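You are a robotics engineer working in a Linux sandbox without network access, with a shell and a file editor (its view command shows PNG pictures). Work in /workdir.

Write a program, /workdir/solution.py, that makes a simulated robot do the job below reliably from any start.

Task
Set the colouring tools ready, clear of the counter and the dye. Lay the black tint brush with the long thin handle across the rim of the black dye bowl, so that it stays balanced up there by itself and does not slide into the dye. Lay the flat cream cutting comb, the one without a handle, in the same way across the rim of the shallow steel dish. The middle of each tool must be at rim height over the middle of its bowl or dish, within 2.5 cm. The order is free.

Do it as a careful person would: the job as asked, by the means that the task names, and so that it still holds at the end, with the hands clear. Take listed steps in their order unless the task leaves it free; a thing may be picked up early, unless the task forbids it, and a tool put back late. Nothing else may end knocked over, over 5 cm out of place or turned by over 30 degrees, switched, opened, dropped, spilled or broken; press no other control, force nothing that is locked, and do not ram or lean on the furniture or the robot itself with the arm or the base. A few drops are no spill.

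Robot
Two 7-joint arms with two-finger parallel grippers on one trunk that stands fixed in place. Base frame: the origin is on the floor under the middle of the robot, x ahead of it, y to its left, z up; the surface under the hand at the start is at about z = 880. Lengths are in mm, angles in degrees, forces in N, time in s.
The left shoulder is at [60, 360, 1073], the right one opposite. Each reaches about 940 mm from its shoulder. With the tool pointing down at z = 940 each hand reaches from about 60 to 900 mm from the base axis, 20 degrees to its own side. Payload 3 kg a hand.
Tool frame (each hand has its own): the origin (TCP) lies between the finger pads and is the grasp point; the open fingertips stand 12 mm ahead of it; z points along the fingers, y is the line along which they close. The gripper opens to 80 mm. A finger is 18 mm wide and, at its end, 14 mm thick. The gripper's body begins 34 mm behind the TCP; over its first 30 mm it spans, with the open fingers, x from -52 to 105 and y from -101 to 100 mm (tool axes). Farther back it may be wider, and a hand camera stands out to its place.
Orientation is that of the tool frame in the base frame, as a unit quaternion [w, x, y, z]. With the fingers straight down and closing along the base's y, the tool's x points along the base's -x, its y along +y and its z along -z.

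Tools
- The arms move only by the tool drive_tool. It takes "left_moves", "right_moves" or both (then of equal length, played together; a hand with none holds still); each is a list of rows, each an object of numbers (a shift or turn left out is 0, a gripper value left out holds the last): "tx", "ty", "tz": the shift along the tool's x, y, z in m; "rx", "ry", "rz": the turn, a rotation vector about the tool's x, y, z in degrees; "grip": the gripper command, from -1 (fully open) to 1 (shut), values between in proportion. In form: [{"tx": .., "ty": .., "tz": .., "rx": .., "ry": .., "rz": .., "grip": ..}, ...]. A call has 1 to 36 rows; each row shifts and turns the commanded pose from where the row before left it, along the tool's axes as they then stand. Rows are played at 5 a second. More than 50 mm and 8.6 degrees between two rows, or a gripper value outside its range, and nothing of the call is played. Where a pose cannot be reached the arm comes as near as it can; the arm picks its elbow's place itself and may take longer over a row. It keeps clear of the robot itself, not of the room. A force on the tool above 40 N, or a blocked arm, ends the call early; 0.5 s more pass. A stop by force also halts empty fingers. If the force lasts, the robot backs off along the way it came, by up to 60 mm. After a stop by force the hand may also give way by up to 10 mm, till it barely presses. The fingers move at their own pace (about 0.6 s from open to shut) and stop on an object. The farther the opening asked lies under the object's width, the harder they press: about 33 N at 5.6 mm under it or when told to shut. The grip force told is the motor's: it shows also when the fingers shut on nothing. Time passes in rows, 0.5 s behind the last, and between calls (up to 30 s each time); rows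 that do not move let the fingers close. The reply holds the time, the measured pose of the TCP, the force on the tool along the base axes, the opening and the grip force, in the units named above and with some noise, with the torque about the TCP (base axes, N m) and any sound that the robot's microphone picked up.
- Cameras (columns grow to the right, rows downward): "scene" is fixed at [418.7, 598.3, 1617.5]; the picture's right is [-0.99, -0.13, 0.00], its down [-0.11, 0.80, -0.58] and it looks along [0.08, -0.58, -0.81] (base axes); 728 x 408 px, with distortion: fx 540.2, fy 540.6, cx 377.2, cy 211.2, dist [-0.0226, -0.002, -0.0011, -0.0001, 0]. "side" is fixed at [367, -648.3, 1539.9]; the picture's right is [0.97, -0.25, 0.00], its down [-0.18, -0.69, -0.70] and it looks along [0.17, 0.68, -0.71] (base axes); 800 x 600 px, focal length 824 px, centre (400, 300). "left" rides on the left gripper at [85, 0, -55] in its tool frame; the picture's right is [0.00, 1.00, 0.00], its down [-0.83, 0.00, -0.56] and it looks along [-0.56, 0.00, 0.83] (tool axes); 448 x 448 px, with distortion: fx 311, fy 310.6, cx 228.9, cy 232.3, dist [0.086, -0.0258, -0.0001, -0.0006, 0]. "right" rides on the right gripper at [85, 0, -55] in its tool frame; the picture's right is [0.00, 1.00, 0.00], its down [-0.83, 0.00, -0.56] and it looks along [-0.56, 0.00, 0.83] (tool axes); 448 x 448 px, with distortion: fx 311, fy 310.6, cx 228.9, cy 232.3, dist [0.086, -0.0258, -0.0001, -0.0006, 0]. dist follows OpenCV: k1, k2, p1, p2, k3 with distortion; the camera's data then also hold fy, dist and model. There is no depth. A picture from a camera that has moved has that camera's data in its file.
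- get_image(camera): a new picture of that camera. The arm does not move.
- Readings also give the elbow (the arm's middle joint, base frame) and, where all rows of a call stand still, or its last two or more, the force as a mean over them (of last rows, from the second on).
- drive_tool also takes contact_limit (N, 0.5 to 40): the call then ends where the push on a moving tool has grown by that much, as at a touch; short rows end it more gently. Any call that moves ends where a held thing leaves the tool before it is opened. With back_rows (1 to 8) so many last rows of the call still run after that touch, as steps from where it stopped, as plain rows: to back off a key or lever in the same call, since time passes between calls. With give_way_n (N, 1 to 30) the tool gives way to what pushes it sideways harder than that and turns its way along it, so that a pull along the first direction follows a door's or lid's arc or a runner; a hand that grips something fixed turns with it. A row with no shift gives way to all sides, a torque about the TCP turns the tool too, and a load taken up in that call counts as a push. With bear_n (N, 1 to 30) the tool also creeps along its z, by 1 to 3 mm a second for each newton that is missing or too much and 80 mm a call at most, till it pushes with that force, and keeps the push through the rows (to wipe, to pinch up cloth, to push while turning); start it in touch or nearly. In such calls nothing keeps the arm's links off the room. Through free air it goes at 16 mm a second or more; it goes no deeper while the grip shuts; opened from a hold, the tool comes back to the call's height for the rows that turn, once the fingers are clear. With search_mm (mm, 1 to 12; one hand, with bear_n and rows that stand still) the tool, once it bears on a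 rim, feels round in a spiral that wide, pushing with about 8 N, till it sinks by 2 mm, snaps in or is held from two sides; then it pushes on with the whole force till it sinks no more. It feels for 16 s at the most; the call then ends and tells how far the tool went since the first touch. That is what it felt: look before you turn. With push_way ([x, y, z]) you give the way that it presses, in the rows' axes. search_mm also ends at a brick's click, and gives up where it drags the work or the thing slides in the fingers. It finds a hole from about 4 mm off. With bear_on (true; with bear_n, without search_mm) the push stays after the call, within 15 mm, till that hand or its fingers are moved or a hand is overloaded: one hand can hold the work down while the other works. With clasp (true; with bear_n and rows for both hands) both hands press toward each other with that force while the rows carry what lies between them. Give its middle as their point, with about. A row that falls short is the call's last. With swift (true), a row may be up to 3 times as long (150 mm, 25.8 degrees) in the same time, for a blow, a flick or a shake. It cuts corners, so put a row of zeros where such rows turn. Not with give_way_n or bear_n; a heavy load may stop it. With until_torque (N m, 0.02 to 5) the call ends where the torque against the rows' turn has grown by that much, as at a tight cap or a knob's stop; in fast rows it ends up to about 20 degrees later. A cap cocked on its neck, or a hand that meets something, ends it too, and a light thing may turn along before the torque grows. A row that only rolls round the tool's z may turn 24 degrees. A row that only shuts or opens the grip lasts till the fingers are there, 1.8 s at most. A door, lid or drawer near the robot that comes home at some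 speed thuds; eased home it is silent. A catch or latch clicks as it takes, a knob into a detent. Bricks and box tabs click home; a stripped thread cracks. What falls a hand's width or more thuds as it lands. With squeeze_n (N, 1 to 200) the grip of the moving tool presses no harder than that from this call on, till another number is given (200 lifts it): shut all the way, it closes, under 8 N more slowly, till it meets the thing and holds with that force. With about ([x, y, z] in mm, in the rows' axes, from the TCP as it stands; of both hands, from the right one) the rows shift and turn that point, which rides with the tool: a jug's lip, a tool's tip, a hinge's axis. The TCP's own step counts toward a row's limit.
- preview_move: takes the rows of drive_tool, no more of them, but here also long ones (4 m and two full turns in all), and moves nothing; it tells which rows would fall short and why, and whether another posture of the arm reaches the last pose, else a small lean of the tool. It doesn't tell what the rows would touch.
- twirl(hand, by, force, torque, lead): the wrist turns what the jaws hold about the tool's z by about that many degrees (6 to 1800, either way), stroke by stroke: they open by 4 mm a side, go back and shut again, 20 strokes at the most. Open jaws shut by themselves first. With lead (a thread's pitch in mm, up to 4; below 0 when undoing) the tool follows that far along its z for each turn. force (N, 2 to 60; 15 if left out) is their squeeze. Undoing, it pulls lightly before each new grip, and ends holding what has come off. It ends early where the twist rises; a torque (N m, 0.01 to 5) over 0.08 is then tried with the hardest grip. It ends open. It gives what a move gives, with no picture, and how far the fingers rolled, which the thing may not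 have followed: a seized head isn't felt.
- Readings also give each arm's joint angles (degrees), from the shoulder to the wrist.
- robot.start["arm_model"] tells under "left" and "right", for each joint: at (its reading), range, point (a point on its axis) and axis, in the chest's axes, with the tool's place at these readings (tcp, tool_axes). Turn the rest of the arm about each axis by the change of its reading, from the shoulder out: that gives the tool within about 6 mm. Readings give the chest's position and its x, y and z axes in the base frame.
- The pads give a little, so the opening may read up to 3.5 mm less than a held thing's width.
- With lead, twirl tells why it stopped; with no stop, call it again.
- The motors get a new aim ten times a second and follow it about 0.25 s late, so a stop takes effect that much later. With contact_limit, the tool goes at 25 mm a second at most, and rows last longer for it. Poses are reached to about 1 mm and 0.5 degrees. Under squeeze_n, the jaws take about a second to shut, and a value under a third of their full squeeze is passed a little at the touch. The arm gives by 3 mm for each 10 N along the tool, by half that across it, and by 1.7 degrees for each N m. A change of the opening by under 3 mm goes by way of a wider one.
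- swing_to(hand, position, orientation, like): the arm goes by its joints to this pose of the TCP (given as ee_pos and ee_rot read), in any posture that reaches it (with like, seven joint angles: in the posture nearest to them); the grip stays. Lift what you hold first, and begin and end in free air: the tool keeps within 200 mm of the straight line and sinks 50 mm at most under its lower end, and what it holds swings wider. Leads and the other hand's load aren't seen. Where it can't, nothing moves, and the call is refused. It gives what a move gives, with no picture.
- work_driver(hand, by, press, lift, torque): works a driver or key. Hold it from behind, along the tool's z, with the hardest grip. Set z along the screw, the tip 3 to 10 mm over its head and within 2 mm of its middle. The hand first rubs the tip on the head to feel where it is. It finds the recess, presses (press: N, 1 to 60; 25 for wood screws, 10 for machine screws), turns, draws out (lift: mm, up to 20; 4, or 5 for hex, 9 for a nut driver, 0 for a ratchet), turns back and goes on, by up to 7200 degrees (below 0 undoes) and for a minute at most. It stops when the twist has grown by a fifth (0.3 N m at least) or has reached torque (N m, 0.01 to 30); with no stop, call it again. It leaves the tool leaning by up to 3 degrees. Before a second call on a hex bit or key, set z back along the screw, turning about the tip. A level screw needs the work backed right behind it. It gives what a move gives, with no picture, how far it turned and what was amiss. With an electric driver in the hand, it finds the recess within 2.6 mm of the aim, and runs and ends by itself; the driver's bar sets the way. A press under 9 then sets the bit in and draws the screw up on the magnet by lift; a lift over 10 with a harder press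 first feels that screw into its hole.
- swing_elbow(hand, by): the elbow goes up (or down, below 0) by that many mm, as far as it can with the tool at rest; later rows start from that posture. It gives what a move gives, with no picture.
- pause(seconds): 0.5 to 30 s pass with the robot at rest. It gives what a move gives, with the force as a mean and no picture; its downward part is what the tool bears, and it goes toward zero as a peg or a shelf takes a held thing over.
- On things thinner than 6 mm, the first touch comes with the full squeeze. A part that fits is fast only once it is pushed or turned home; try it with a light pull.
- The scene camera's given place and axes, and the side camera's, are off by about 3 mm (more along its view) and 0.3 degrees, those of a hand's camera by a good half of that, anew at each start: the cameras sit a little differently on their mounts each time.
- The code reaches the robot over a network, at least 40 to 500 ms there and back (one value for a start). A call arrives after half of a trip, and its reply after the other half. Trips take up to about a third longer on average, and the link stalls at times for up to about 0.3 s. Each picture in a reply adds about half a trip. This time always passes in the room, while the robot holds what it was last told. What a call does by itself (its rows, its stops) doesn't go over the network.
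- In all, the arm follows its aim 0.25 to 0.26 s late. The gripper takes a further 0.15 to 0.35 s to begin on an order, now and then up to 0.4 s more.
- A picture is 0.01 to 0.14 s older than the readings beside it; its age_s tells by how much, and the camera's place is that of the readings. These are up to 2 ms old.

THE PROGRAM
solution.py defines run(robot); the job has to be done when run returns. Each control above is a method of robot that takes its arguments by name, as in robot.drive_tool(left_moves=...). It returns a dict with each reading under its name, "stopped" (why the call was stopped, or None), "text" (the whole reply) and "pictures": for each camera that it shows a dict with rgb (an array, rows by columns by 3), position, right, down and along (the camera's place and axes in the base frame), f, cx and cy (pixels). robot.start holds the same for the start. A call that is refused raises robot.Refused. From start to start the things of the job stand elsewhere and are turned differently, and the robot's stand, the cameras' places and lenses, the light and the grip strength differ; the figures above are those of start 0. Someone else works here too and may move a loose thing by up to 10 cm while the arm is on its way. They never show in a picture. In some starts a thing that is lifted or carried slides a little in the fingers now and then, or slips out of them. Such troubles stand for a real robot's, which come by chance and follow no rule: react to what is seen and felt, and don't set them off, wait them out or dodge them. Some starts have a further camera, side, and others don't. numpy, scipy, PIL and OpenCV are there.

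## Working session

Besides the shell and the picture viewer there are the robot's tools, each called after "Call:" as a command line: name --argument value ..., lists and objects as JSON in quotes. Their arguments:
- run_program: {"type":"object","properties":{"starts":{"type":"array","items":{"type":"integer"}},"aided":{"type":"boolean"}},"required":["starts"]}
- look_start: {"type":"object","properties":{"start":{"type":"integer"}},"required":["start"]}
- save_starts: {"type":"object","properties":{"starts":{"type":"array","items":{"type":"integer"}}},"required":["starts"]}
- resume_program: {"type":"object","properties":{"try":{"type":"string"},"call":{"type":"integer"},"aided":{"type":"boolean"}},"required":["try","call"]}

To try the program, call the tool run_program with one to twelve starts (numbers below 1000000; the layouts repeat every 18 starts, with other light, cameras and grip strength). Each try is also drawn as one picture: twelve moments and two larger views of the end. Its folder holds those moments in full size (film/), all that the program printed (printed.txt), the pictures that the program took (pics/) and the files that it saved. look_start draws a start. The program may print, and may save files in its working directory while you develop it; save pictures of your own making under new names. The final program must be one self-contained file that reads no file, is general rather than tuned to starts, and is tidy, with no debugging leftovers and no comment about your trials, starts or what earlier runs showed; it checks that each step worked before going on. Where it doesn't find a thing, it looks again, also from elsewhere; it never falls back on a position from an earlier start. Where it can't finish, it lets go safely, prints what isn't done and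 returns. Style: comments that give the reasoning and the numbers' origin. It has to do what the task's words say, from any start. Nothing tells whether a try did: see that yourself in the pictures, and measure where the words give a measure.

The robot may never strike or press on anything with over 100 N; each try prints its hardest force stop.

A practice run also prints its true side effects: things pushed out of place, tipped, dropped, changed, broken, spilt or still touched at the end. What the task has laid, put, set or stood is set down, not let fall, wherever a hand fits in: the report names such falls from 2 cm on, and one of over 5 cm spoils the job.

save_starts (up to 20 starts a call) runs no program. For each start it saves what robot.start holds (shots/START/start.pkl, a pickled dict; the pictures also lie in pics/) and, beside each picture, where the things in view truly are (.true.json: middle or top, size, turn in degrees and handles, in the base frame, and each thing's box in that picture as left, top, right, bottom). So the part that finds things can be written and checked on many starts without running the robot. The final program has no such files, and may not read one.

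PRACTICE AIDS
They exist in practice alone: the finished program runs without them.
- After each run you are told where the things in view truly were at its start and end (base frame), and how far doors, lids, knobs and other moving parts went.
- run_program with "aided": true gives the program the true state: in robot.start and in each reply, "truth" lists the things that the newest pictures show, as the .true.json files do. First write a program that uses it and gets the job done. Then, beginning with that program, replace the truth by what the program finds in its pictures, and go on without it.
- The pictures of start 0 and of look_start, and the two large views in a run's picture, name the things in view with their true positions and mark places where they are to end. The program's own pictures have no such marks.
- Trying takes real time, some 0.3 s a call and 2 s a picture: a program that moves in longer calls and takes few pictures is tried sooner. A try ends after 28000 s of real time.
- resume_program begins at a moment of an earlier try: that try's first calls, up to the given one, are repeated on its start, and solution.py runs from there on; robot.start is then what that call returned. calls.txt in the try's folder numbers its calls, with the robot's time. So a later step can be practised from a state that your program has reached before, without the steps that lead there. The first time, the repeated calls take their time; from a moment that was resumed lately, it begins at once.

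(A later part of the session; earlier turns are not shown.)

```bash
cd /workdir && for s in 41 42; do echo == $s; grep -E 'SITE|SETBACK|FITS|TRUTH|TOUCH|stopped|n2 .* [1-9][0-9]\.[0-9]  $|Error' runs/009_start$s/log.txt | cut -c1-150; done
```

```text
== 41
SITE 85 180 0 cost 0.45 width 38.0 [ 650. -230.  880.]
   #36 t61.6 right n36 [648.3, -316.6, 892.6] F [0.5, 0.0, 0.9] w 62.0 0.1 stopped in row 33 (right hand): TOUCH 
FITS tint brush True here 0.46 [3. 4.] [('0.33', ([ 14., -39.]))]
   #40 t65.6 right n2 [648.3, -316.9, 893.4] F [0.1, 0.0, 0.8] w 35.0 29.7  
   TRUTH #41 tint brush [ 652. -227.  912.  -91.    0.]
   TRUTH #44 tint brush [ 652. -228.  901.  -91.    1.]
   #45 t78.1 right n36 [649.6, -314.8, 893.7] F [0.6, 0.7, 0.0] w 35.0 29.8 stopped in row 31 (right hand): TOUCH 
   TRUTH #45 tint brush [ 651. -227.  884.  -91.    0.]
SITE 70 180 -20 cost 0.445 width 38.0 [ 651. -227.  880.]
   #56 t97.1 right n36 [650.8, -299.8, 894.5] F [-0.4, 1.0, 0.5] w 62.0 0.0 stopped in row 31 (right hand): TOUCH 
FITS tint brush True here 0.37 [4. 8.] [('0.34', ([  6., -40.]))]
   #62 t102.7 right n2 [650.1, -301.1, 896.0] F [0.1, 0.2, 0.2] w 36.9 29.6  
   TRUTH #63 tint brush [ 650. -230.  913.  -91.    0.]
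   TRUTH #66 tint brush [ 650. -229.  902.  -91.    0.]
   #67 t115.2 right n36 [649.7, -301.5, 896.1] F [-0.4, 0.6, -0.2] w 36.9 30.1 stopped in row 31 (right hand): TOUCH 
   TRUTH #67 tint brush [ 650. -229.  884.  -91.    0.]
SITE 5 180 0 cost inf width 10.99581589958159 [ 650. -229.  880.]
SITE -35 180 0 cost inf width 8.317991631799163 [ 650. -229.  880.]
SITE -75 180 10 cost inf width 5.640167364016737 [ 650. -229.  880.]
SITE -90 180 20 cost inf width 4.635983263598327 [ 650. -229.  880.]
SITE 85 0 20 cost 0.455 width 38.0 [ 650. -229.  880.]
   #85 t141.3 right n36 [647.8, -317.2, 894.5] F [-1.0, 0.2, 0.5] w 62.1 0.1 stopped in row 32 (right hand): TOUCH 
FITS tint brush True here 0.72 [3. 0.] [('0.18', ([  8., -58.]))]
   #91 t147.0 right n2 [648.0, -317.6, 894.6] F [-0.7, -0.2, 0.0] w 35.3 29.8  
   TRUTH #92 tint brush [ 651. -231.  914.  -91.    0.]
   TRUTH #95 tint brush [ 651. -230.  903.  -91.    0.]
   #96 t159.6 right n36 [648.4, -317.8, 894.6] F [-0.4, -0.3, 1.6] w 35.3 29.7 stopped in row 32 (right hand): TOUCH 
   TRUTH #96 tint brush [ 650. -230.  884.  -91.    0.]
== 42
SITE 85 180 0 cost 0.45 width 38.0 [ 600. -180.  880.]
   #36 t64.7 right n36 [598.7, -265.2, 892.3] F [1.1, 0.8, 1.4] w 61.9 0.0 stopped in row 35 (right hand): TOUCH 
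FITS tint brush True here 0.46 [6. 4.] [('0.30', ([ 16., -45.]))]
   #40 t68.6 right n2 [598.7, -265.1, 892.6] F [-0.3, 0.6, -1.4] w 35.1 44.2  
   TRUTH #41 tint brush [ 601. -180.  914.  -90.    1.]
   TRUTH #44 tint brush [ 600. -180.  904.  -90.    1.]
   #45 t82.2 right n36 [600.5, -265.6, 892.4] F [0.1, -0.2, -0.2] w 35.1 44.3 stopped in row 34 (right hand): TOUCH 
   TRUTH #45 tint brush [ 600. -180.  885.  -90.    1.]
SITE 70 180 -20 cost 0.45 width 38.0 [ 600. -180.  880.]
   #57 t103.4 right n36 [600.0, -253.7, 894.7] F [0.6, -0.1, 0.5] w 61.8 0.1 stopped in row 31 (right hand): TOUCH 
FITS tint brush True here 0.33 [8. 8.] [('0.40', ([ 8., 10.]))]
   #62 t108.9 right n2 [599.9, -253.5, 895.7] F [-0.1, 0.2, -1.0] w 36.7 44.5  
   TRUTH #63 tint brush [ 599. -181.  912.  -90.    0.]
   TRUTH #66 tint brush [ 600. -181.  901.  -90.    1.]
   #67 t121.7 right n36 [599.9, -254.0, 896.1] F [-0.1, 0.0, 0.3] w 36.7 43.7 stopped in row 30 (right hand): TOUCH 
   TRUTH #67 tint brush [ 599. -180.  884.  -90.    1.]
SITE 5 180 0 cost inf width 10.99581589958159 [ 599. -180.  880.]
SITE -35 180 0 cost inf width 8.317991631799163 [ 599. -180.  880.]
SITE -75 180 10 cost inf width 5.640167364016737 [ 599. -180.  880.]
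SITE -90 180 20 cost inf width 4.635983263598327 [ 599. -180.  880.]
SITE 85 0 20 cost 0.45 width 38.0 [ 599. -180.  880.]
   #84 t149.1 right n36 [599.0, -268.1, 894.7] F [0.1, 1.7, 0.3] w 61.9 0.0 stopped in row 32 (right hand): TOUCH 
FITS tint brush True here 0.74 [0. 0.] [('0.15', ([  6., -68.]))]
   #89 t154.6 right n2 [599.1, -268.1, 895.7] F [0.1, -1.5, 0.4] w 34.5 43.6  
   TRUTH #90 tint brush [ 600. -181.  914.  -90.    0.]
   TRUTH #93 tint brush [ 600. -182.  902.  -90.    0.]
   #94 t167.3 right n36 [598.8, -269.5, 895.6] F [-0.1, 0.0, 1.7] w 34.5 44.0 stopped in row 30 (right hand): TOUCH 
   TRUTH #94 tint brush [ 599. -181.  885.  -90.    0.]
```

```bash
cd /workdir && ls dev runs && cat dev/build.sh && cat dev/p1_see.py
```

```text
dev:
avg.py
base.py
build.sh
data.py
hm.py
log.py
old
old_p4.py
p1_see.py
p2_room.py
p3_plan.py
p4_do.py
st.py
t1.py
t10.py
t11.py
t2.py
t3.py
t4.py
t5.py
t6.py
t7.py
t8.py
t9.py
u.py
x1.py
x2.py
x3.py

runs:
002_start0
003_start18
003_start19
003_start20
003_start21
003_start22
003_start23
004_start18
004_start25
005_start18
006_start26
006_start27
006_start28
006_start29
006_start30
006_start31
007_start18
007_start32
007_start33
007_start34
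007_start35
007_start36
007_start37
007_start38
007_start39
007_start40
008_start43
008_start49
008_start52
008_start53
008_start55
008_start57
009_start41
009_start42
cd /workdir; cat dev/p1_see.py dev/p2_room.py dev/p3_plan.py dev/p4_do.py > solution.py
[ "$1" = dev ] && cat dev/log.py $2 >> solution.py
python3 -m py_compile solution.py
"""Lay the cutting comb across the steel dish and the tint brush across the dye bowl.

Both hand cameras survey the counter from above. The four things are found by their outlines, and
stereo maps everything else, so that grips and ways can be chosen clear of it. One tool is then laid
while the other hand watches the vessel. Whatever came of that, the next survey tells what is left
to do: it is the check of the work and the way back from every mishap.

Lengths are in mm, angles in degrees and forces in N, in the base frame unless said otherwise.
"""
import collections
import contextlib
import functools
import itertools

import cv2
import numpy as np
from scipy import ndimage, sparse
from scipy.sparse.csgraph import dijkstra
from scipy.spatial import cKDTree
from scipy.spatial.transform import Rotation

COUNTER_Z = 880.0  # from the robot's description; the fingers still feel for the counter


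def turn_z(angle):
    return Rotation.from_euler("z", angle, degrees=True).as_matrix()


def turn_y(angle):
    return Rotation.from_euler("y", angle, degrees=True).as_matrix()


# ------------------------------------------------------------------------------------ the things


class Tool:
    """A flat tool. u runs along it from its middle; profile gives the half width at each u."""

    round = False

    def __init__(self, name, length, profile, thickness, sites, colour, faint, period, sure):
        self.name, self.length, self.thickness, self.period = name, length, thickness, period
        self.sites = sites  # where it can be gripped, each with a cost for being awkward
        self.colour = np.float32(colour)  # the mix of log R, G, B in which it outshines the counter
        self.faint = faint  # a step per mm of that mix below which an edge counts as grain
        self.sure = sure  # the outline score from which it counts as found
        self.profile = np.array(profile, float)
        self.width = 2 * self.profile[:, 1].max()
        corners = np.vstack([self.profile * [1, -1], self.profile[::-1]])
        points, normals = [], []
        for a, b in zip(corners, np.roll(corners, -1, axis=0)):
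            count = int(np.linalg.norm(b - a) / 3.5) + 1
            points += [a + (b - a) * (k + 0.5) / count for k in range(count)]
            normals += [np.array([a[1] - b[1], b[0] - a[0]]) / np.linalg.norm(b - a)] * count
        self.points, self.normals = np.array(points), np.array(normals)
        # The short ends alone fix the place along the tool, so they count three times.
        self.weights = 1 + 2 * np.abs(self.normals[:, 0])
        self.sides = (self.points[:, 1] > 0).astype(int)
        self.outline_z = thickness - 1
        self.footprint = np.array([(u, v * self.width / 2, 0)
                                   for u in np.linspace(-length / 2, length / 2, 13) for v in (-1, 0, 1)])

    def width_at(self, u):
        return 2 * np.interp(u, *self.profile.T)


class Vessel:
    """A round vessel, known by the circle of its rim."""

    round = True
    outline_z = 0

    def __init__(self, name, radius, height, sure):
        self.name, self.radius, self.rim_z, self.sure = name, radius, COUNTER_Z + height, sure
        a = np.radians(np.arange(0, 360, 4))
        self.normals = np.stack([np.cos(a), np.sin(a)], 1)
        self.points = radius * self.normals
        self.weights, self.sides = np.ones(len(a)), np.zeros(len(a), int)


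# The sizes are those of the things themselves. The brush's outline is its black part: the handle,
# the shoulder and the head, whose parallel sides are the best place to hold it. It is darker than
# the counter, and less red. The comb is about as bright as the counter but greener; it can be held
# anywhere, best near its middle. An outline scores 1 if all of it lies on sharp edges; wood grain
# and clutter give up to 0.45 for the dark things and 0.35 for the light ones.
BRUSH = Tool("tint brush", 199, [(-99.5, 2), (20, 6), (50, 19), (70, 19)], 6,
             sites={60: 0.0, 5: 1.0, -15: 1.5, -35: 2.5, -55: 4.0},
             colour=(-1.5, 0, 0.5), faint=0.08, period=360, sure=0.48)
COMB = Tool("cutting comb", 185, [(-92.5, 14.5), (92.5, 14.5)], 4,
            sites={u: (u / 60) ** 2 for u in range(-75, 76, 15)},
            colour=(-1.5, 2.6, -1.0), faint=0.02, period=180, sure=0.45)
BOWL = Vessel("dye bowl", 60.5, 56, sure=0.55)
DISH = Vessel("steel dish", 58.5, 31, sure=0.38)
# The comb goes first: the brush, once laid, lies higher and would be more in the way.
JOBS = ((COMB, DISH), (BRUSH, BOWL))

UPWARD = 2.5  # heights are known better than places, so 1 mm above a thing counts as 2.5 beside it


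class Place:
    """Where a thing is: the middle of a vessel's rim, or of a tool's underside with its heading and
    its pitch (above 0 where its +u end is the higher)."""

    def __init__(self, thing, position, heading=0.0, pitch=0.0, score=1.0):
        self.thing, self.position = thing, np.array(position, float)
        self.heading, self.pitch, self.score = heading, pitch, score
        self.axes = turn_z(heading) @ turn_y(-pitch)
        self.propped = False  # whether it lies otherwise than level on the counter or on a rim

    def distance(self, points):
        """How far the points are from the thing and from the space under it."""
        d = points - self.position.astype(np.float32)
        if self.thing.round:
            aside, above = np.hypot(d[..., 0], d[..., 1]) - self.thing.radius - 2, d[..., 2]
            # Fingertips may dip 18 mm inside the rim: that is above the dye and the dish's floor.
            inside = np.minimum(-aside - 8, above + 18)
        else:
            u, v, above = np.moveaxis(d @ self.axes.astype(np.float32), -1, 0)
            aside = np.hypot(np.maximum(np.abs(u) - self.thing.length / 2, 0),
                             np.maximum(np.abs(v) - self.thing.width / 2, 0))
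            above, inside = above - self.thing.thickness - 2, 0
        return np.maximum(np.hypot(np.maximum(aside, 0), UPWARD * np.maximum(above, 0)), inside)

    def hull(self, margin):
        """The corners of a convex body round the thing."""
        thing = self.thing
        if thing.round:
            # Both vessels narrow to about four fifths at the foot.
            rings = ((thing.radius + margin, 0), (0.8 * thing.radius + margin, COUNTER_Z - thing.rim_z))
            return self.position + [(*(r * n), z) for r, z in rings for n in thing.normals[::3]]
        u, v = thing.length / 2 + margin, thing.width / 2 + margin
        corners = itertools.product((-u, u), (-v, v), (0, thing.thickness))
        return self.position + np.array(list(corners)) @ self.axes.T


# ---------------------------------------------------------------------------------------- seeing

HIDDEN, OPEN, VESSEL = 0, 1, 2


class Picture:
    """A picture with its camera; zones tells of each pixel what is known to lie there."""

    def __init__(self, data, hand):
        self.data, self.rgb = data, np.asarray(data["rgb"])
        # Steps of the logarithm do not change with the light or the camera's colour cast.
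        self.log = np.log(self.rgb.astype(np.float32) + 10)
        self.position, self.right, self.down, self.along = (
            np.asarray(data[key], float) for key in ("position", "right", "down", "along"))
        self.zones = np.full(self.rgb.shape[:2], HIDDEN, np.uint8)
        self.zones[2:-2, 2:-2] = OPEN
        # The camera's own fingers, each a tip and a thicker root, with 2 to 3 mm to spare.
        position, axes, opening = hand
        for side, (across, along) in itertools.product((-1, 1), (((-2, 17), (14, -8)), ((4, 30), (-6, -40)))):
            box = [(x, side * (opening / 2 + y), z) for x in (-12, 12) for y in across for z in along]
            self.mark(position + np.array(box) @ axes.T, HIDDEN)

    def pixels(self, points):
        d = points - self.position
        depth = np.maximum(d @ self.along, 1e-3)
        x, y = d @ self.right / depth, d @ self.down / depth
        k1, k2, p1, p2, k3 = self.data.get("dist", np.zeros(5))
        # Far outside the picture the lens's polynomial would fold back, so it is held still there.
        xc, yc = np.clip(x, -0.9, 0.9), np.clip(y, -0.9, 0.9)
        r2 = xc * xc + yc * yc
        gain = 1 + r2 * (k1 + r2 * (k2 + r2 * k3))
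        x = x * gain + 2 * p1 * xc * yc + p2 * (r2 + 2 * xc * xc)
        y = y * gain + 2 * p2 * xc * yc + p1 * (r2 + 2 * yc * yc)
        u = self.data["f"] * x + self.data["cx"]
        v = self.data.get("fy", self.data["f"]) * y + self.data["cy"]
        return np.clip(np.stack([u, v], -1), -5000, 5000).astype(np.float32)

    def silhouette(self, hull):
        mask = np.zeros_like(self.zones)
        cv2.fillConvexPoly(mask, cv2.convexHull(np.round(self.pixels(hull)).astype(np.int32)), 1)
        return mask > 0

    def mark(self, hull, zone):
        self.zones[self.silhouette(hull) & (self.zones != HIDDEN)] = zone

    def covers(self, hull, points):
        """Which of the points lie in line with the convex body, seen from this camera."""
        pixels = np.clip(np.round(self.pixels(points)).astype(int), 0, np.array(self.zones.shape[::-1]) - 1)
        return self.silhouette(hull)[pixels[..., 1], pixels[..., 0]]

    def sample(self, image, points):
        pixels = self.pixels(points)
        return (cv2.remap(image, pixels, None, cv2.INTER_LINEAR),
                cv2.remap(self.zones, pixels, None, cv2.INTER_NEAREST))

    def slopes(self, grid, step):
        """The picture thrown on a level grid: its slopes along x and y for each colour, and its zones."""
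        plan, zones = self.sample(self.log, grid)
        plan = cv2.GaussianBlur(plan, (0, 0), max(0.8, 0.9 / step))
        # An edge is blurred over some 1.5 mm; a coarser grid takes all of it in one step.
        gx, gy = (np.gradient(plan, axis=k) / np.float32(min(step, 1.5)) for k in (0, 1))
        return gx, gy, zones * cv2.erode(np.minimum(zones, OPEN), np.ones((5, 5), np.uint8))


def level_grid(middle, z, counts, step):
    x, y = np.meshgrid(*(c + np.arange(-n, n + 1) * step for c, n in zip(middle, counts)), indexing="ij")
    return np.dstack([x, y, np.full_like(x, z)])


def edge_field(pictures, thing, grid, step):
    """The mean over the pictures of the edges on a level grid. Edges that really lie at the grid's
    height agree and stay; those above or below it blur away.

    Against the counter a tool's edge has a known sign: layers 0 and 1 point into the tool. Against
    black dye or shining steel it has not, nor has a rim: layers 2 and 3 hold the doubled angle of
    such edges. Layer 4 tells where anything is seen at all.
    """
    total = np.zeros((5, *grid.shape[:2]), np.float32)
    for picture in pictures:
        gx, gy, zones = picture.slopes(grid, step)
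        unsigned = zones != HIDDEN if thing.round else zones == VESSEL
        xx, yy, xy = (np.einsum("ijc,ijc->ij", a, b) / 3 for a, b in ((gx, gx), (gy, gy), (gx, gy)))
        total[2:4] += np.array([xx - yy, 2 * xy]) * (unsigned / (xx + yy + 0.03 ** 2))  # 0.03: the grain
        if not thing.round:
            slope = np.array([gx @ thing.colour, gy @ thing.colour])
            total[:2] += slope * ((zones == OPEN) / np.sqrt((slope ** 2).sum(0) + thing.faint ** 2))
        total[4] += zones != HIDDEN
    return total / np.maximum(total[4], 1)


def match(pictures, thing, middle, span, poses, step):
    """The places within span of middle where the thing's outline fits best, the best first.

    poses lists the (z, heading, pitch) to try. A tool scores as the worse of its two long sides,
    which a single long edge such as the counter's cannot feign.
    """
    weights = np.float32(thing.weights)
    counts = (np.array(span) / step).astype(int)
    rows, columns = 2 * counts + 1
    reach = int(np.linalg.norm(thing.points, axis=1).max() / step) + 2
    base_z = poses[0][0] + thing.outline_z

    @functools.lru_cache(None)
    def layer(k):
        return edge_field(pictures, thing, level_grid(middle, base_z + 2 * step * k, counts + reach, step), step)

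    best, choice = np.full((rows, columns), -1.0), np.zeros((rows, columns), int)
    mass = np.bincount(thing.sides, weights)[:, None, None]
    for index, (z, heading, pitch) in enumerate(poses):
        points = thing.points @ (turn_z(heading) @ turn_y(-pitch))[:, :2].T + [0, 0, z - poses[0][0]]
        cells = np.round(points / [step, step, 2 * step]).astype(int) + [reach, reach, 0]
        nx, ny = turn_z(heading)[:2, :2] @ thing.normals.T
        mixes = np.float32(np.array([nx, ny, nx * nx - ny * ny, 2 * nx * ny]) * weights).T
        fit, seen = np.zeros((2, len(mass), rows, columns), np.float32)
        for (i, j, k), mix, weight, side in zip(cells, mixes, weights, thing.sides):
            window = layer(k)[:, i:i + rows, j:j + columns]
            fit[side] += np.einsum("c,cij->ij", mix, window[:4])
            seen[side] += weight * window[4]
        # Up to 40 % of the outline may be out of sight without loss.
        score = (fit / np.maximum(seen, 0.6 * mass)).min(0)
        choice[score > best] = index
        best = np.maximum(best, score)
    peaks = np.argwhere(best == ndimage.maximum_filter(best, int(40 / step)))
    places = []
    for i, j in sorted(peaks, key=lambda peak: -best[tuple(peak)])[:20]:
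        z, heading, pitch = poses[choice[i, j]]
        x, y = middle[:2] + (np.array([i, j]) - counts) * step
        places.append(Place(thing, (x, y, z), heading, pitch, best[i, j]))
    return places


def refine(cameras, place, leaning):
    """Fit a rough place finely. The two cameras disagree by up to 5 mm, which would blur their
    mean, so each is fitted alone."""
    turns = [0] if place.thing.round else np.arange(-2.25, 2.3, 0.75)
    rises, tips = ((0, -6, -3, 3, 6), (0, -3, -1.5, 1.5, 3)) if leaning else ([0], [0])
    poses = [(place.position[2] + rise, place.heading + turn, place.pitch + tip)
             for rise, turn, tip in itertools.product(rises, turns, tips)]
    fits = [match(pictures, place.thing, place.position, (7, 7), poses, 0.9)[0] for pictures in cameras]
    best = max(fits, key=lambda fit: fit.score)
    if best.score > 0:
        weights = [max(fit.score - 0.7 * best.score, 0) for fit in fits]
        best.position = np.average([fit.position for fit in fits], axis=0, weights=weights)
    return best


def locate(cameras, thing, middle, span, poses, possible, leaning=False):
    """The best place of the thing that is possible, or None. cameras holds each camera's pictures."""
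    rough = match(sum(cameras, []), thing, np.asarray(middle, float), span, poses, 2.5)
    places = [refine(cameras, place, leaning) for place in list(filter(possible, rough))[:3]]
    return max(places, key=lambda place: place.score, default=None)


def teeth_misfit(picture, place):
    """Over how many mm the teeth of the comb between the fingers belie its place along its own axis.

    From so close the camera shows little more than the 90 mm on its side of the fingers. They hold
    an end of the comb, or else its middle, where the teeth change from 3.3 to 1.9 mm apart.
    """
    step = 0.25
    u = np.arange(-200, 200, step)
    grid = place.position + np.dstack(np.broadcast_arrays(u[:, None], np.arange(-8, 9), 3)) @ place.axes.T
    strip, zones = picture.sample(picture.log, grid)
    # The fine teeth need 3 pixels each to show.
    pixels_per_mm = np.linalg.norm(np.gradient(picture.pixels(grid[:, 8]), step, axis=0), axis=1)
    sharp = ndimage.binary_erosion((zones[:, 8] != HIDDEN) & (pixels_per_mm > 1.6), iterations=4)
    slope = np.gradient(strip.mean((1, 2)), step) * sharp
    coarse, fine = (np.abs(ndimage.gaussian_filter1d(slope * np.exp(1j * w * u), 2 / step)) / w
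                    for w in 2 * np.pi / np.array([3.3, 1.9]))
    # Teeth ripple the log shade by about 0.1, and wood by a hundredth of that.
    seen = np.sign(coarse - fine) * (np.maximum(coarse, fine) > 0.02)
    shifts = np.arange(-105, 106)
    along = u - shifts[:, None]
    expected = np.sign(along) * (np.abs(along) < COMB.length / 2)
    misfits = np.min([((way * expected != seen) & sharp).sum(1) * step for way in (-1, 1)], axis=0)
    return misfits[np.abs(shifts) <= 7].min() - misfits.min()


def still_fits(picture, place):
    """Whether no place within 100 mm, as far as a thing may be moved, fits a picture clearly better.
    The margins are about half of what a shift by 25 mm makes."""
    if place.thing is COMB:  # its outline is the same all along
        return teeth_misfit(picture, place) < 9
    poses = [(place.position[2], place.heading, 0)]
    here, best = (match([picture], place.thing, place.position, (span, span), poses, 1.5)[0] for span in (8, 105))
    return here.score > best.score - 0.1


def stands_still(before, after, place):
    """Whether a vessel is still where it was, told from two pictures from the same viewpoint.

    A rim that is mostly hidden is hard to know by its circle, so the vessel's whole look in the
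    first picture is sought in the second, as far as 110 mm around. It correlates by about 0.9 with
    itself and by 0.4 at most with other things.
    """
    step, half, around = 1.5, 56, 74
    grid = level_grid(place.position, place.position[2], (half + around,) * 2, step)
    fields, seen = [], []
    for picture in (before, after):
        gx, gy, zones = picture.slopes(grid, step)
        slope = np.dstack([gx.mean(2), gy.mean(2)])
        seen.append(np.float32(zones != HIDDEN))
        fields.append(slope / np.sqrt((slope ** 2).sum(2, keepdims=True) + 0.03 ** 2) * seen[-1][..., None])
    inner = (slice(around, -around),) * 2
    mask = (seen[0] * before.covers(place.hull(4), grid))[inner]
    template = fields[0][inner] * mask[..., None]
    energy = (template ** 2).sum(2)

    def correlate(image, kernel):
        return cv2.matchTemplate(np.float32(image), np.float32(kernel), cv2.TM_CCORR)

    least = 0.2 * energy.sum() + 1e-6  # less than a fifth of the vessel proves little
    score = correlate(fields[1], template) / np.sqrt(
        np.maximum(correlate(seen[1], energy), least) * np.maximum(correlate((fields[1] ** 2).sum(2), mask), least))
    here = score[around - 4:around + 5, around - 4:around + 5].max()
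    return here > max(0.55, score.max() - 0.03)
```

```bash
cd /workdir && cat dev/p2_room.py
```

```text
# -------------------------------------------------------------------------------------- the room


def stereo_points(a, b):
    """The points that two pictures of one hand camera, taken side by side, both show."""
    if (b.position - a.position) @ a.right < 0:
        a, b = b, a
    base = np.linalg.norm(b.position - a.position)
    across = (b.position - a.position) / base
    along = a.along - across * (a.along @ across)
    along /= np.linalg.norm(along)
    rows, columns = a.zones.shape
    f, most = a.data["f"], 128  # over a base of 70 mm, a shift of 128 px is 170 mm from the camera
    u, v = np.meshgrid(np.arange(-most, columns) - columns / 2, np.arange(rows) - rows / 2)
    rays = u[..., None] / f * across + v[..., None] / f * np.cross(along, across) + along
    (rgb_a, zones_a), (rgb_b, zones_b) = (p.sample(p.rgb, p.position + 100 * rays) for p in (a, b))
    # P1 and P2 are OpenCV's advice for 5 x 5 blocks in colour.
    matcher = cv2.StereoSGBM_create(0, most, 5, P1=600, P2=2400, disp12MaxDiff=1, uniquenessRatio=10,
                                    speckleWindowSize=100, speckleRange=1, mode=cv2.STEREO_SGBM_MODE_HH)
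    shift = matcher.compute(rgb_a, rgb_b) / 16.0
    partner = np.clip(np.round(np.arange(columns + most) - shift).astype(int), 0, columns + most - 1)
    good = (shift > 10) & (zones_a != HIDDEN) & (np.take_along_axis(zones_b, partner, 1) != HIDDEN)
    rays, shift = rays[good], shift[good]
    # The errors of the camera's mount offset all shifts alike; the counter tells by how much.
    excess = shift - f * base * rays[:, 2] / (COUNTER_Z - a.position[2])
    if np.any(np.abs(excess) < 3):
        shift = shift - np.median(excess[np.abs(excess) < 3])
    return a.position + rays * (f * base / shift)[:, None]


class Room:
    """What stands on the counter: the job's things by their places, and a map of all the rest."""

    CELL = 4.0
    CORNER = np.array([300.0, -680.0, COUNTER_Z])  # the map spans all that the hands can reach
    SHAPE = (200, 340, 32)

    def __init__(self, pairs):
        self.clouds = [(a, b, stereo_points(a, b)) for a, b in pairs]
        self.places = {}
        level = [np.isfinite(self.tops(cloud[np.abs(cloud[:, 2] - COUNTER_Z) < 5])) for _, _, cloud in self.clouds]
        level = ndimage.binary_opening(np.sum(level, axis=0) >= 2, iterations=3)
        counter = np.zeros(self.SHAPE[:2], np.uint8)
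        if level.any():
            cv2.fillConvexPoly(counter, cv2.convexHull(cv2.findNonZero(level.astype(np.uint8))), 1)
        self.inland = ndimage.distance_transform_edt(counter) * self.CELL  # how far from its edge
        self.map_clutter()

    def cells(self, points):
        size = points.shape[-1]
        index = np.floor((points - self.CORNER[:size].astype(np.float32)) / self.CELL).astype(np.int32)
        return tuple(np.clip(index[..., k], 0, self.SHAPE[k] - 1) for k in range(size))

    def tops(self, cloud):
        top = np.full(self.SHAPE[:2], -np.inf)
        np.maximum.at(top, self.cells(cloud[:, :2]), cloud[:, 2] - COUNTER_Z)
        return ndimage.maximum_filter(top, 3)

    def map_clutter(self):
        """Map all but the things in places. Those are left out with what stereo makes of them: dye,
        steel and the comb's teeth fool it, and it smears a rim up to 35 mm outward."""
        tops = []
        for a, b, cloud in self.clouds:
            keep = np.ones(len(cloud), bool)
            for place in self.places.values():
                keep &= ~a.covers(place.hull(12), cloud) & ~b.covers(place.hull(12), cloud)
                if place.thing.round:
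                    d = cloud - place.position
                    keep &= (np.hypot(d[:, 0], d[:, 1]) > place.thing.radius + 35) | (d[:, 2] > 10)
            tops.append(self.tops(cloud[keep]))
        height = np.sort(tops, axis=0)[-2]  # two pairs of pictures must agree
        # What is taller than the vessels is gone round, never over. The ground behind it is unseen
        # and counts as taken, as do gaps of under 60 mm beside it.
        tall = np.maximum.accumulate(ndimage.binary_opening(height > 60), axis=0)
        tall = ndimage.minimum_filter1d(ndimage.maximum_filter1d(tall, 15, axis=1), 15, axis=1)
        # Stereo is good to about 8 mm in height: lower bumps are noise, and higher ones get that much more.
        self.top = np.where(tall, np.inf, np.where(ndimage.binary_opening(height > 8), height + 8, -np.inf))
        solid = self.top[..., None] > np.arange(self.SHAPE[2]) * self.CELL
        self.gap = (ndimage.distance_transform_edt(~solid, (1, 1, UPWARD)) * self.CELL).astype(np.float32)

    def clearance(self, points):
        """How far the points are from anything. Rims are known to the millimetre in height, so one
        that none of the points lies below is not in their way."""
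        gap, lowest = self.gap[self.cells(points)], points[..., 2].min()
        for thing, place in self.places.items():
            if not thing.round or lowest < thing.rim_z - 1:
                gap = np.minimum(gap, place.distance(points))
        return gap

    def mark_vessels(self, pictures):
        for picture, (thing, place) in itertools.product(pictures, self.places.items()):
            if thing.round:
                picture.mark(place.hull(2), VESSEL)

    def possible(self, place):
        """Whether a thing could be there: over the counter, and in no vessel or tall thing."""
        cell = self.cells(place.position[:2])
        if place.thing.round:
            others = [other.position[:2] for other in self.places.values() if other.thing.round]
            return self.inland[cell] > 30 and all(np.linalg.norm(place.position[:2] - other) > 100 for other in others)
        return self.inland[cell] > 0 and self.top[cell] < np.inf

    def find_things(self, cameras, disturbed):
        """Fill places from the pictures. disturbed tells where tools were last that may have fallen."""
        middle, span = (710, 0), (290, 540)  # as far as the hands reach over the counter
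        self.places = {}
        for vessel in (BOWL, DISH):
            place = locate(cameras, vessel, middle, span, [(vessel.rim_z, 0, 0)], self.possible)
            if place and place.score > vessel.sure:
                self.places[vessel] = place
        self.mark_vessels(sum(cameras, []))
        self.map_clutter()
        vessels = list(self.places.values())
        for tool, _ in JOBS:
            headings = np.arange(0, tool.period, 3.0)
            found = [locate(cameras, tool, middle, span, [(COUNTER_Z, h, 0) for h in headings], self.possible)]
            for rim in vessels:
                poses = [(rim.position[2], h, 0) for h in headings]
                found.append(locate(cameras, tool, rim.position, (55, 55), poses, self.possible))
            best = max(filter(None, found), key=lambda place: place.score, default=None)
            if tool in disturbed:
                # A fallen tool may lean on something, its lower end on the counter or held up a little.
                poses = [(COUNTER_Z + foot + tool.length / 2 * abs(np.sin(np.radians(pitch))), heading, pitch)
                         for foot in (1, 10, 20) for heading in headings for pitch in range(-30, 31, 5)]
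                place = locate(cameras, tool, disturbed[tool], (90, 90), poses, self.possible, leaning=True)
                # With so many more poses to choose from, it has to fit clearly better than a level one.
                if place and (best is None or place.score > best.score + 0.06):
                    best, place.propped = place, True
            if best and best.score > tool.sure:
                self.places[tool] = best
        self.map_clutter()
```

```bash
cd /workdir && cat dev/p3_plan.py
```

```text
# -------------------------------------------------------------------------------------- planning

SURVEY_Z = COUNTER_Z + 330  # above the bottles and cans, and low enough to see the comb's edges sharply
HOVER = 65  # the empty hand comes and goes this far above a tool, which clears the higher rim
LIFT = 18  # a tool is carried this far above its rest: room for it to droop by 7 degrees, yet a short fall
CAMERA = np.array([85, 0, -55])  # in the tool frame; it looks 34 degrees forward of the fingers


def hand_axes(yaw, tilt):
    """Fingers down, closing along y, at yaw 0; a tilt above 0 raises the camera's side."""
    return turn_z(yaw) @ np.diag([-1.0, 1.0, -1.0]) @ turn_y(tilt)


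def box_points(x, y, z, spacing=17):
    """Points on a box's faces, but for the one at its least z."""
    ticks = [np.linspace(low, high, int(np.ceil((high - low) / spacing)) + 1) for low, high in (x, y, z)]
    grid = np.stack(np.meshgrid(*ticks, indexing="ij"), -1)
    inner = np.zeros(grid.shape[:3], bool)
    inner[1:-1, 1:-1, :-1] = True
    return grid[~inner]


def hand_parts(opening):
    """The hand as convex parts in the tool frame, from its description and measured in pictures of it."""
    tip, root = opening / 2 + 15, opening / 2 + 27
    fingers = [box_points((-10, 10), (-tip, tip), (11, 12)), box_points((-11, 11), (-root, root), (-20, -19))]
    body = [box_points((-19, 19), (-102, 102), (-108, -34), 25), box_points((-19, 19), (-102, 102), (-35, -34), 13),
            box_points((-32, 32), (-45, 45), (-50, -49))]
    flange = [(46 * np.cos(a), 46 * np.sin(a), z) for a in np.radians(range(0, 360, 30)) for z in (-110, -200, -285)]
    socket = box_points((-52, -32), (-17, 17), (-82, -46))
    camera = box_points((73, 107), (-14, 14), (-85, -52))
    buttons = box_points((-75, -30), (30, 75), (-150, -113), 25)
    return [np.vstack(fingers), np.vstack(body), np.array(flange), socket, camera, buttons]


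class Carrier:
    """A hand and its load as one rigid body that moves level. A state is the (x, y, z, yaw) of its
    origin: the TCP, or else the middle of the underside of the tool that it holds or goes for."""

    def __init__(self, arm, tilt, opening, tcp=(0, 0, 0), load=()):
        self.arm, self.tilt, self.tcp = arm, tilt, np.array(tcp, float)
        self.axes = hand_axes(0, tilt)
        self.points = np.vstack([self.tcp + np.vstack(hand_parts(opening)) @ self.axes.T, *load])

    @staticmethod
    def carried(states, points):
        states, (x, y, z) = np.asarray(states, np.float32), np.asarray(points, np.float32).T
        c, s = np.cos(np.radians(states[:, 3:])), np.sin(np.radians(states[:, 3:]))
        return np.stack([c * x - s * y, s * x + c * y, 0 * c + z], -1) + states[:, None, :3]

    def pose(self, state):
        """The hand's (x, y, z, yaw, tilt) in a state."""
        return np.r_[state[:3] + turn_z(state[3]) @ self.tcp, state[3], self.tilt]

    def skeleton(self, states):
        """The TCP, the wrist and points from there to the shoulder. By the arm's model the wrist lies
        207 mm behind the TCP and 88 mm off the tool's axis, on the shoulder's side."""
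        tcp, back = np.moveaxis(self.carried(states, [self.tcp, self.tcp - 207 * self.axes[:, 2]]), 1, 0)
        axis, out = (tcp - back) / 207, back - self.arm.shoulder
        out = out - axis * np.sum(out * axis, 1, keepdims=True)
        wrist = back - 88 * out / np.linalg.norm(out, axis=1, keepdims=True)
        return np.concatenate([tcp[:, None], np.linspace(wrist, self.arm.shoulder, 8, axis=1)], 1)

    def strain(self, states):
        """A cost for nearing the arm's limits. The wrist gets 720 mm from the shoulder at most, and the
        last joint lets the hand's yaw go from 209 degrees inward to 119 outward of the arm's bearing."""
        reach = self.skeleton(states)[:, 1] - self.arm.shoulder
        stretch = np.linalg.norm(reach, axis=1)
        roll = self.arm.side * (states[:, 3] - np.degrees(np.arctan2(reach[:, 1], reach[:, 0])))
        spare = np.minimum(roll + 209, 119 - roll)
        cost = (np.maximum(stretch - 670, 0) / 25) ** 2 + (np.maximum(25 - spare, 0) / 15) ** 2
        return np.where((stretch < 708) & (stretch > 300) & (spare > 6), cost, np.inf)

    def cost(self, room, states):
        """The strain, and a cost for coming within 35 mm of anything; 5 mm is the error of the map."""
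        cost = self.strain(states)
        reached = np.flatnonzero(np.isfinite(cost))
        for first in range(0, len(reached), 1000):
            chunk = reached[first:first + 1000]
            forearm = room.gap[room.cells(self.skeleton(states[chunk])[:, 1:4])].min(1) - 85  # its radius, amply
            gap = np.minimum(room.clearance(self.carried(states[chunk], self.points)).min(1), forearm)
            cost[chunk] += np.where(gap > 5, (np.maximum(35 - gap, 0) / 12) ** 2, np.inf)
        return cost


class Grip:
    """A way to hold a tool by its edges: where along it, which way round, and how the hand leans to it.

    The fingertips end level with the tool's underside, so that they stay above the counter and the
    rim. A propped tool's height is less sure, so there they reach 6 mm deeper.
    """

    def __init__(self, arm, place, site, flip, tilt):
        tool, lean = place.thing, np.radians(tilt)
        self.arm, self.tool, self.flip, self.key = arm, tool, flip, (arm, tool, site, flip)
        self.width, self.depth = tool.width_at(site), 6 * place.propped
        self.opening = self.width + 24  # 12 mm a side is over twice the error of a tool's place
        # The fingertips are 12 mm ahead of the TCP, and their corners 9 mm to either side.
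        tcp = turn_z(flip) @ [site, 0, -self.depth] + [12 * np.sin(lean), 0, 12 * np.cos(lean) + 9 * abs(np.sin(lean))]
        slope = -place.pitch if flip else place.pitch
        self.empty = Carrier(arm, tilt - slope, self.opening, turn_y(-slope) @ tcp)
        self.loaded = Carrier(arm, tilt, self.opening, tcp, [tool.footprint])

    def best_state(self, room, carrier, spots, yaw):
        """The cost and the state at the best of the spots, each (x, y, z, heading, cost) of the tool."""
        states = np.vstack([np.c_[spots[:, :3], (spots[:, 3] + self.flip) % 360 - turn] for turn in (0, 360)])
        costs = np.tile(spots[:, 4], 2) + np.abs(states[:, 3] - yaw) / 200 + carrier.strain(states + [0, 0, HOVER, 0])
        reached = np.isfinite(costs)
        costs[reached] += carrier.cost(room, states[reached])
        return costs.min(), states[costs.argmin()]


def spots_across(rim):
    """A tool may lie across a rim at any heading. 10 mm off the middle is a last resort."""
    shifts = [(0, 0, 0)] + [(*(10 * normal), 8) for normal in rim.thing.normals[::15]]
    x, y, z = rim.position
    return np.array([(x + dx, y + dy, z, heading, cost) for dx, dy, cost in shifts for heading in range(0, 360, 5)])


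def spots_aside(room, tool, rim):
    """Spots well inside the counter, the better the more room they leave and the nearer the rim is."""
    cells = np.argwhere(room.inland[::6, ::6] > 30) * 6
    states = np.array([(*(room.CORNER[:2] + room.CELL * cell), COUNTER_Z, heading)
                       for cell in cells for heading in range(0, 360, 30)])
    points = Carrier.carried(states, tool.footprint)
    gap, inland = room.clearance(points).min(1), room.inland[room.cells(points[..., :2])].min(1)
    cost = (np.maximum(80 - gap, 0) / 30) ** 2 + (np.maximum(60 - inland, 0) / 20) ** 2
    cost += np.linalg.norm(states[:, :3] - rim.position, axis=1) / 200
    spots = np.c_[states, np.where((gap > 10) & (inland > 20), cost, np.inf)]
    return spots[np.argsort(spots[:, 4])[:600]]


def plan_path(room, carrier, start, goal, over_counter=False):
    """Close states from start to goal, all at the goal's height and clear of everything, or None.
    A load had better stay over the counter, in case it slips."""
    start = np.r_[start[:2], goal[2], start[3]]

    def costs(states):
        outside = np.maximum(60 - room.inland[room.cells(states[:, :2])], 0)
        return carrier.cost(room, states) + over_counter * (outside / 15) ** 2

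    def length(step):
        return np.linalg.norm(step * [1, 1, 1, 1.5], axis=-1)  # a degree moves a tool's end by about 1.5 mm

    def leg(a, b, spacing):
        return np.linspace(a, b, int(length(b - a) / spacing) + 2)[1:]

    def leg_cost(a, b):
        return (length(b - a) + 1e-6) * (1 + costs(leg(a, b, 8)).mean())

    if leg_cost(start, goal) <= (length(goal - start) + 1) * (1.2 + costs(np.array([start, goal])).max()) < np.inf:
        return np.vstack([start, leg(start, goal, 18)])
    # Else the cheapest way on a lattice of x, y and yaw that holds both ends and some room around them.
    ticks = []
    for k, step, around in ((0, 20, 160), (1, 20, 100), (3, 15, 45)):
        (low, high), beyond = sorted((start[k], goal[k])), np.arange(step, around + 1, step)
        ticks.append(np.unique(np.r_[low - beyond, np.linspace(low, high, int((high - low) / step) + 2), high + beyond]))
    x, y, yaw = np.meshgrid(*ticks, indexing="ij")
    states = np.stack([x, y, np.full_like(x, goal[2]), yaw], -1).reshape(-1, 4)
    first, last = (np.argmin(length(states - end)) for end in (start, goal))
    cost = costs(states)
    cost[first] = min(cost[first], 10)  # the hand is there already, however tight it is
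    index = np.arange(len(states)).reshape(x.shape)
    neighbours = np.lib.stride_tricks.sliding_window_view(np.pad(index, 1, constant_values=-1), (3, 3, 3))
    a, b = np.repeat(index, 27), neighbours.ravel()
    keep = (b > a) & np.isfinite(cost[a] + cost[b])
    a, b = a[keep], b[keep]
    weights = length(states[a] - states[b]) * (1 + (cost[a] + cost[b]) / 2) + 1e-6
    graph = sparse.csr_matrix((weights, (a, b)), (len(states),) * 2)
    total, onward = dijkstra(graph, directed=False, indices=last, return_predecessors=True)
    if np.isinf(total[first]):
        return None
    nodes = [first]
    while nodes[-1] != last:
        nodes.append(onward[nodes[-1]])
    # Cut the lattice's corners wherever that costs no more.
    path = [start]
    while len(nodes) > 1:
        cuts = (k for k in range(len(nodes) - 1, 1, -1)
                if leg_cost(states[nodes[0]], states[nodes[k]]) <= 1.03 * (total[nodes[0]] - total[nodes[k]]))
        nodes = nodes[next(cuts, 1):]
        path.extend(leg(path[-1], states[nodes[0]], 18))


def plan_transfer(room, arms, place, spots, failures):
    """The best (grip, pick, way, lay) that takes a tool from its place to one of the spots, or None."""
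    tool, here = place.thing, np.array([[*place.position, place.heading, 0]])
    picks, plans = [], []
    for arm, site, flip, tilt in itertools.product(arms, tool.sites, (0, 180), range(-20, 21, 10)):
        grip = Grip(arm, place, site, flip, tilt)
        if abs(grip.empty.tilt) <= 25:
            cost, pick = grip.best_state(room, grip.empty, here, 0)
            # One failure may be chance; a grip that has failed twice gives way to others.
            picks.append((cost + tool.sites[site] + (tilt / 14) ** 2 + 0.8 * failures[grip.key] ** 2, grip, pick))
    for cost, grip, pick in sorted(picks, key=lambda option: option[0]):
        if cost >= min([plan[0] for plan in plans], default=np.inf):
            break
        lay_cost, lay = grip.best_state(room, grip.loaded, spots, pick[3])
        if cost + lay_cost < min([plan[0] for plan in plans], default=np.inf):
            highest = pick[2] + tool.length / 2 * abs(place.axes[2, 0])
            way = plan_path(room, grip.loaded, pick, np.r_[lay[:2], max(highest, lay[2]) + LIFT, lay[3]], True)
            if way is not None:
                plans.append((cost + lay_cost, grip, pick, way, lay))
    return plans[-1][1:] if plans else None


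def plan_viewpoint(room, watcher, rim, worker, way):
    """A pose from which the idle hand sees much of a rim past the working hand at the end of its way,
    and keeps 250 mm from that arm all along it."""
    busy = cKDTree(worker.skeleton(way)[..., :2].reshape(-1, 2))
    hand = cKDTree(worker.carried(way[-1:], worker.points)[0])
    circle = rim.position + np.pad(rim.thing.points[::3], ((0, 0), (0, 1)))
    options = []
    for back, out in itertools.product(range(0, 251, 50), range(120, 541, 60)):
        state = np.array([rim.position[0] - back, rim.position[1] + watcher.side * out, SURVEY_Z,
                          -watcher.side * np.degrees(np.arctan2(out, back))])
        slant = np.arctan2(np.hypot(back, out) + CAMERA[0], SURVEY_Z - CAMERA[2] - rim.position[2])
        viewer = Carrier(watcher, 36 - np.degrees(slant), watcher.opening)
        camera = viewer.carried([state], [viewer.axes @ CAMERA])[0, 0]
        rays = np.linspace(circle, camera, 25)
        seen = np.mean((hand.query(rays)[0].min(0) > 15) & (room.gap[room.cells(rays)].min(0) > 0))
        crowding = max(250 - busy.query(viewer.skeleton([state])[0, :, :2])[0].min(), 0) / 10
        cost = np.linalg.norm(camera - rim.position) / 100 / (seen + 0.05) + crowding + viewer.cost(room, state[None])[0]
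        options.append((cost, viewer.pose(state)))
    return min(options, key=lambda option: option[0])[1]
```

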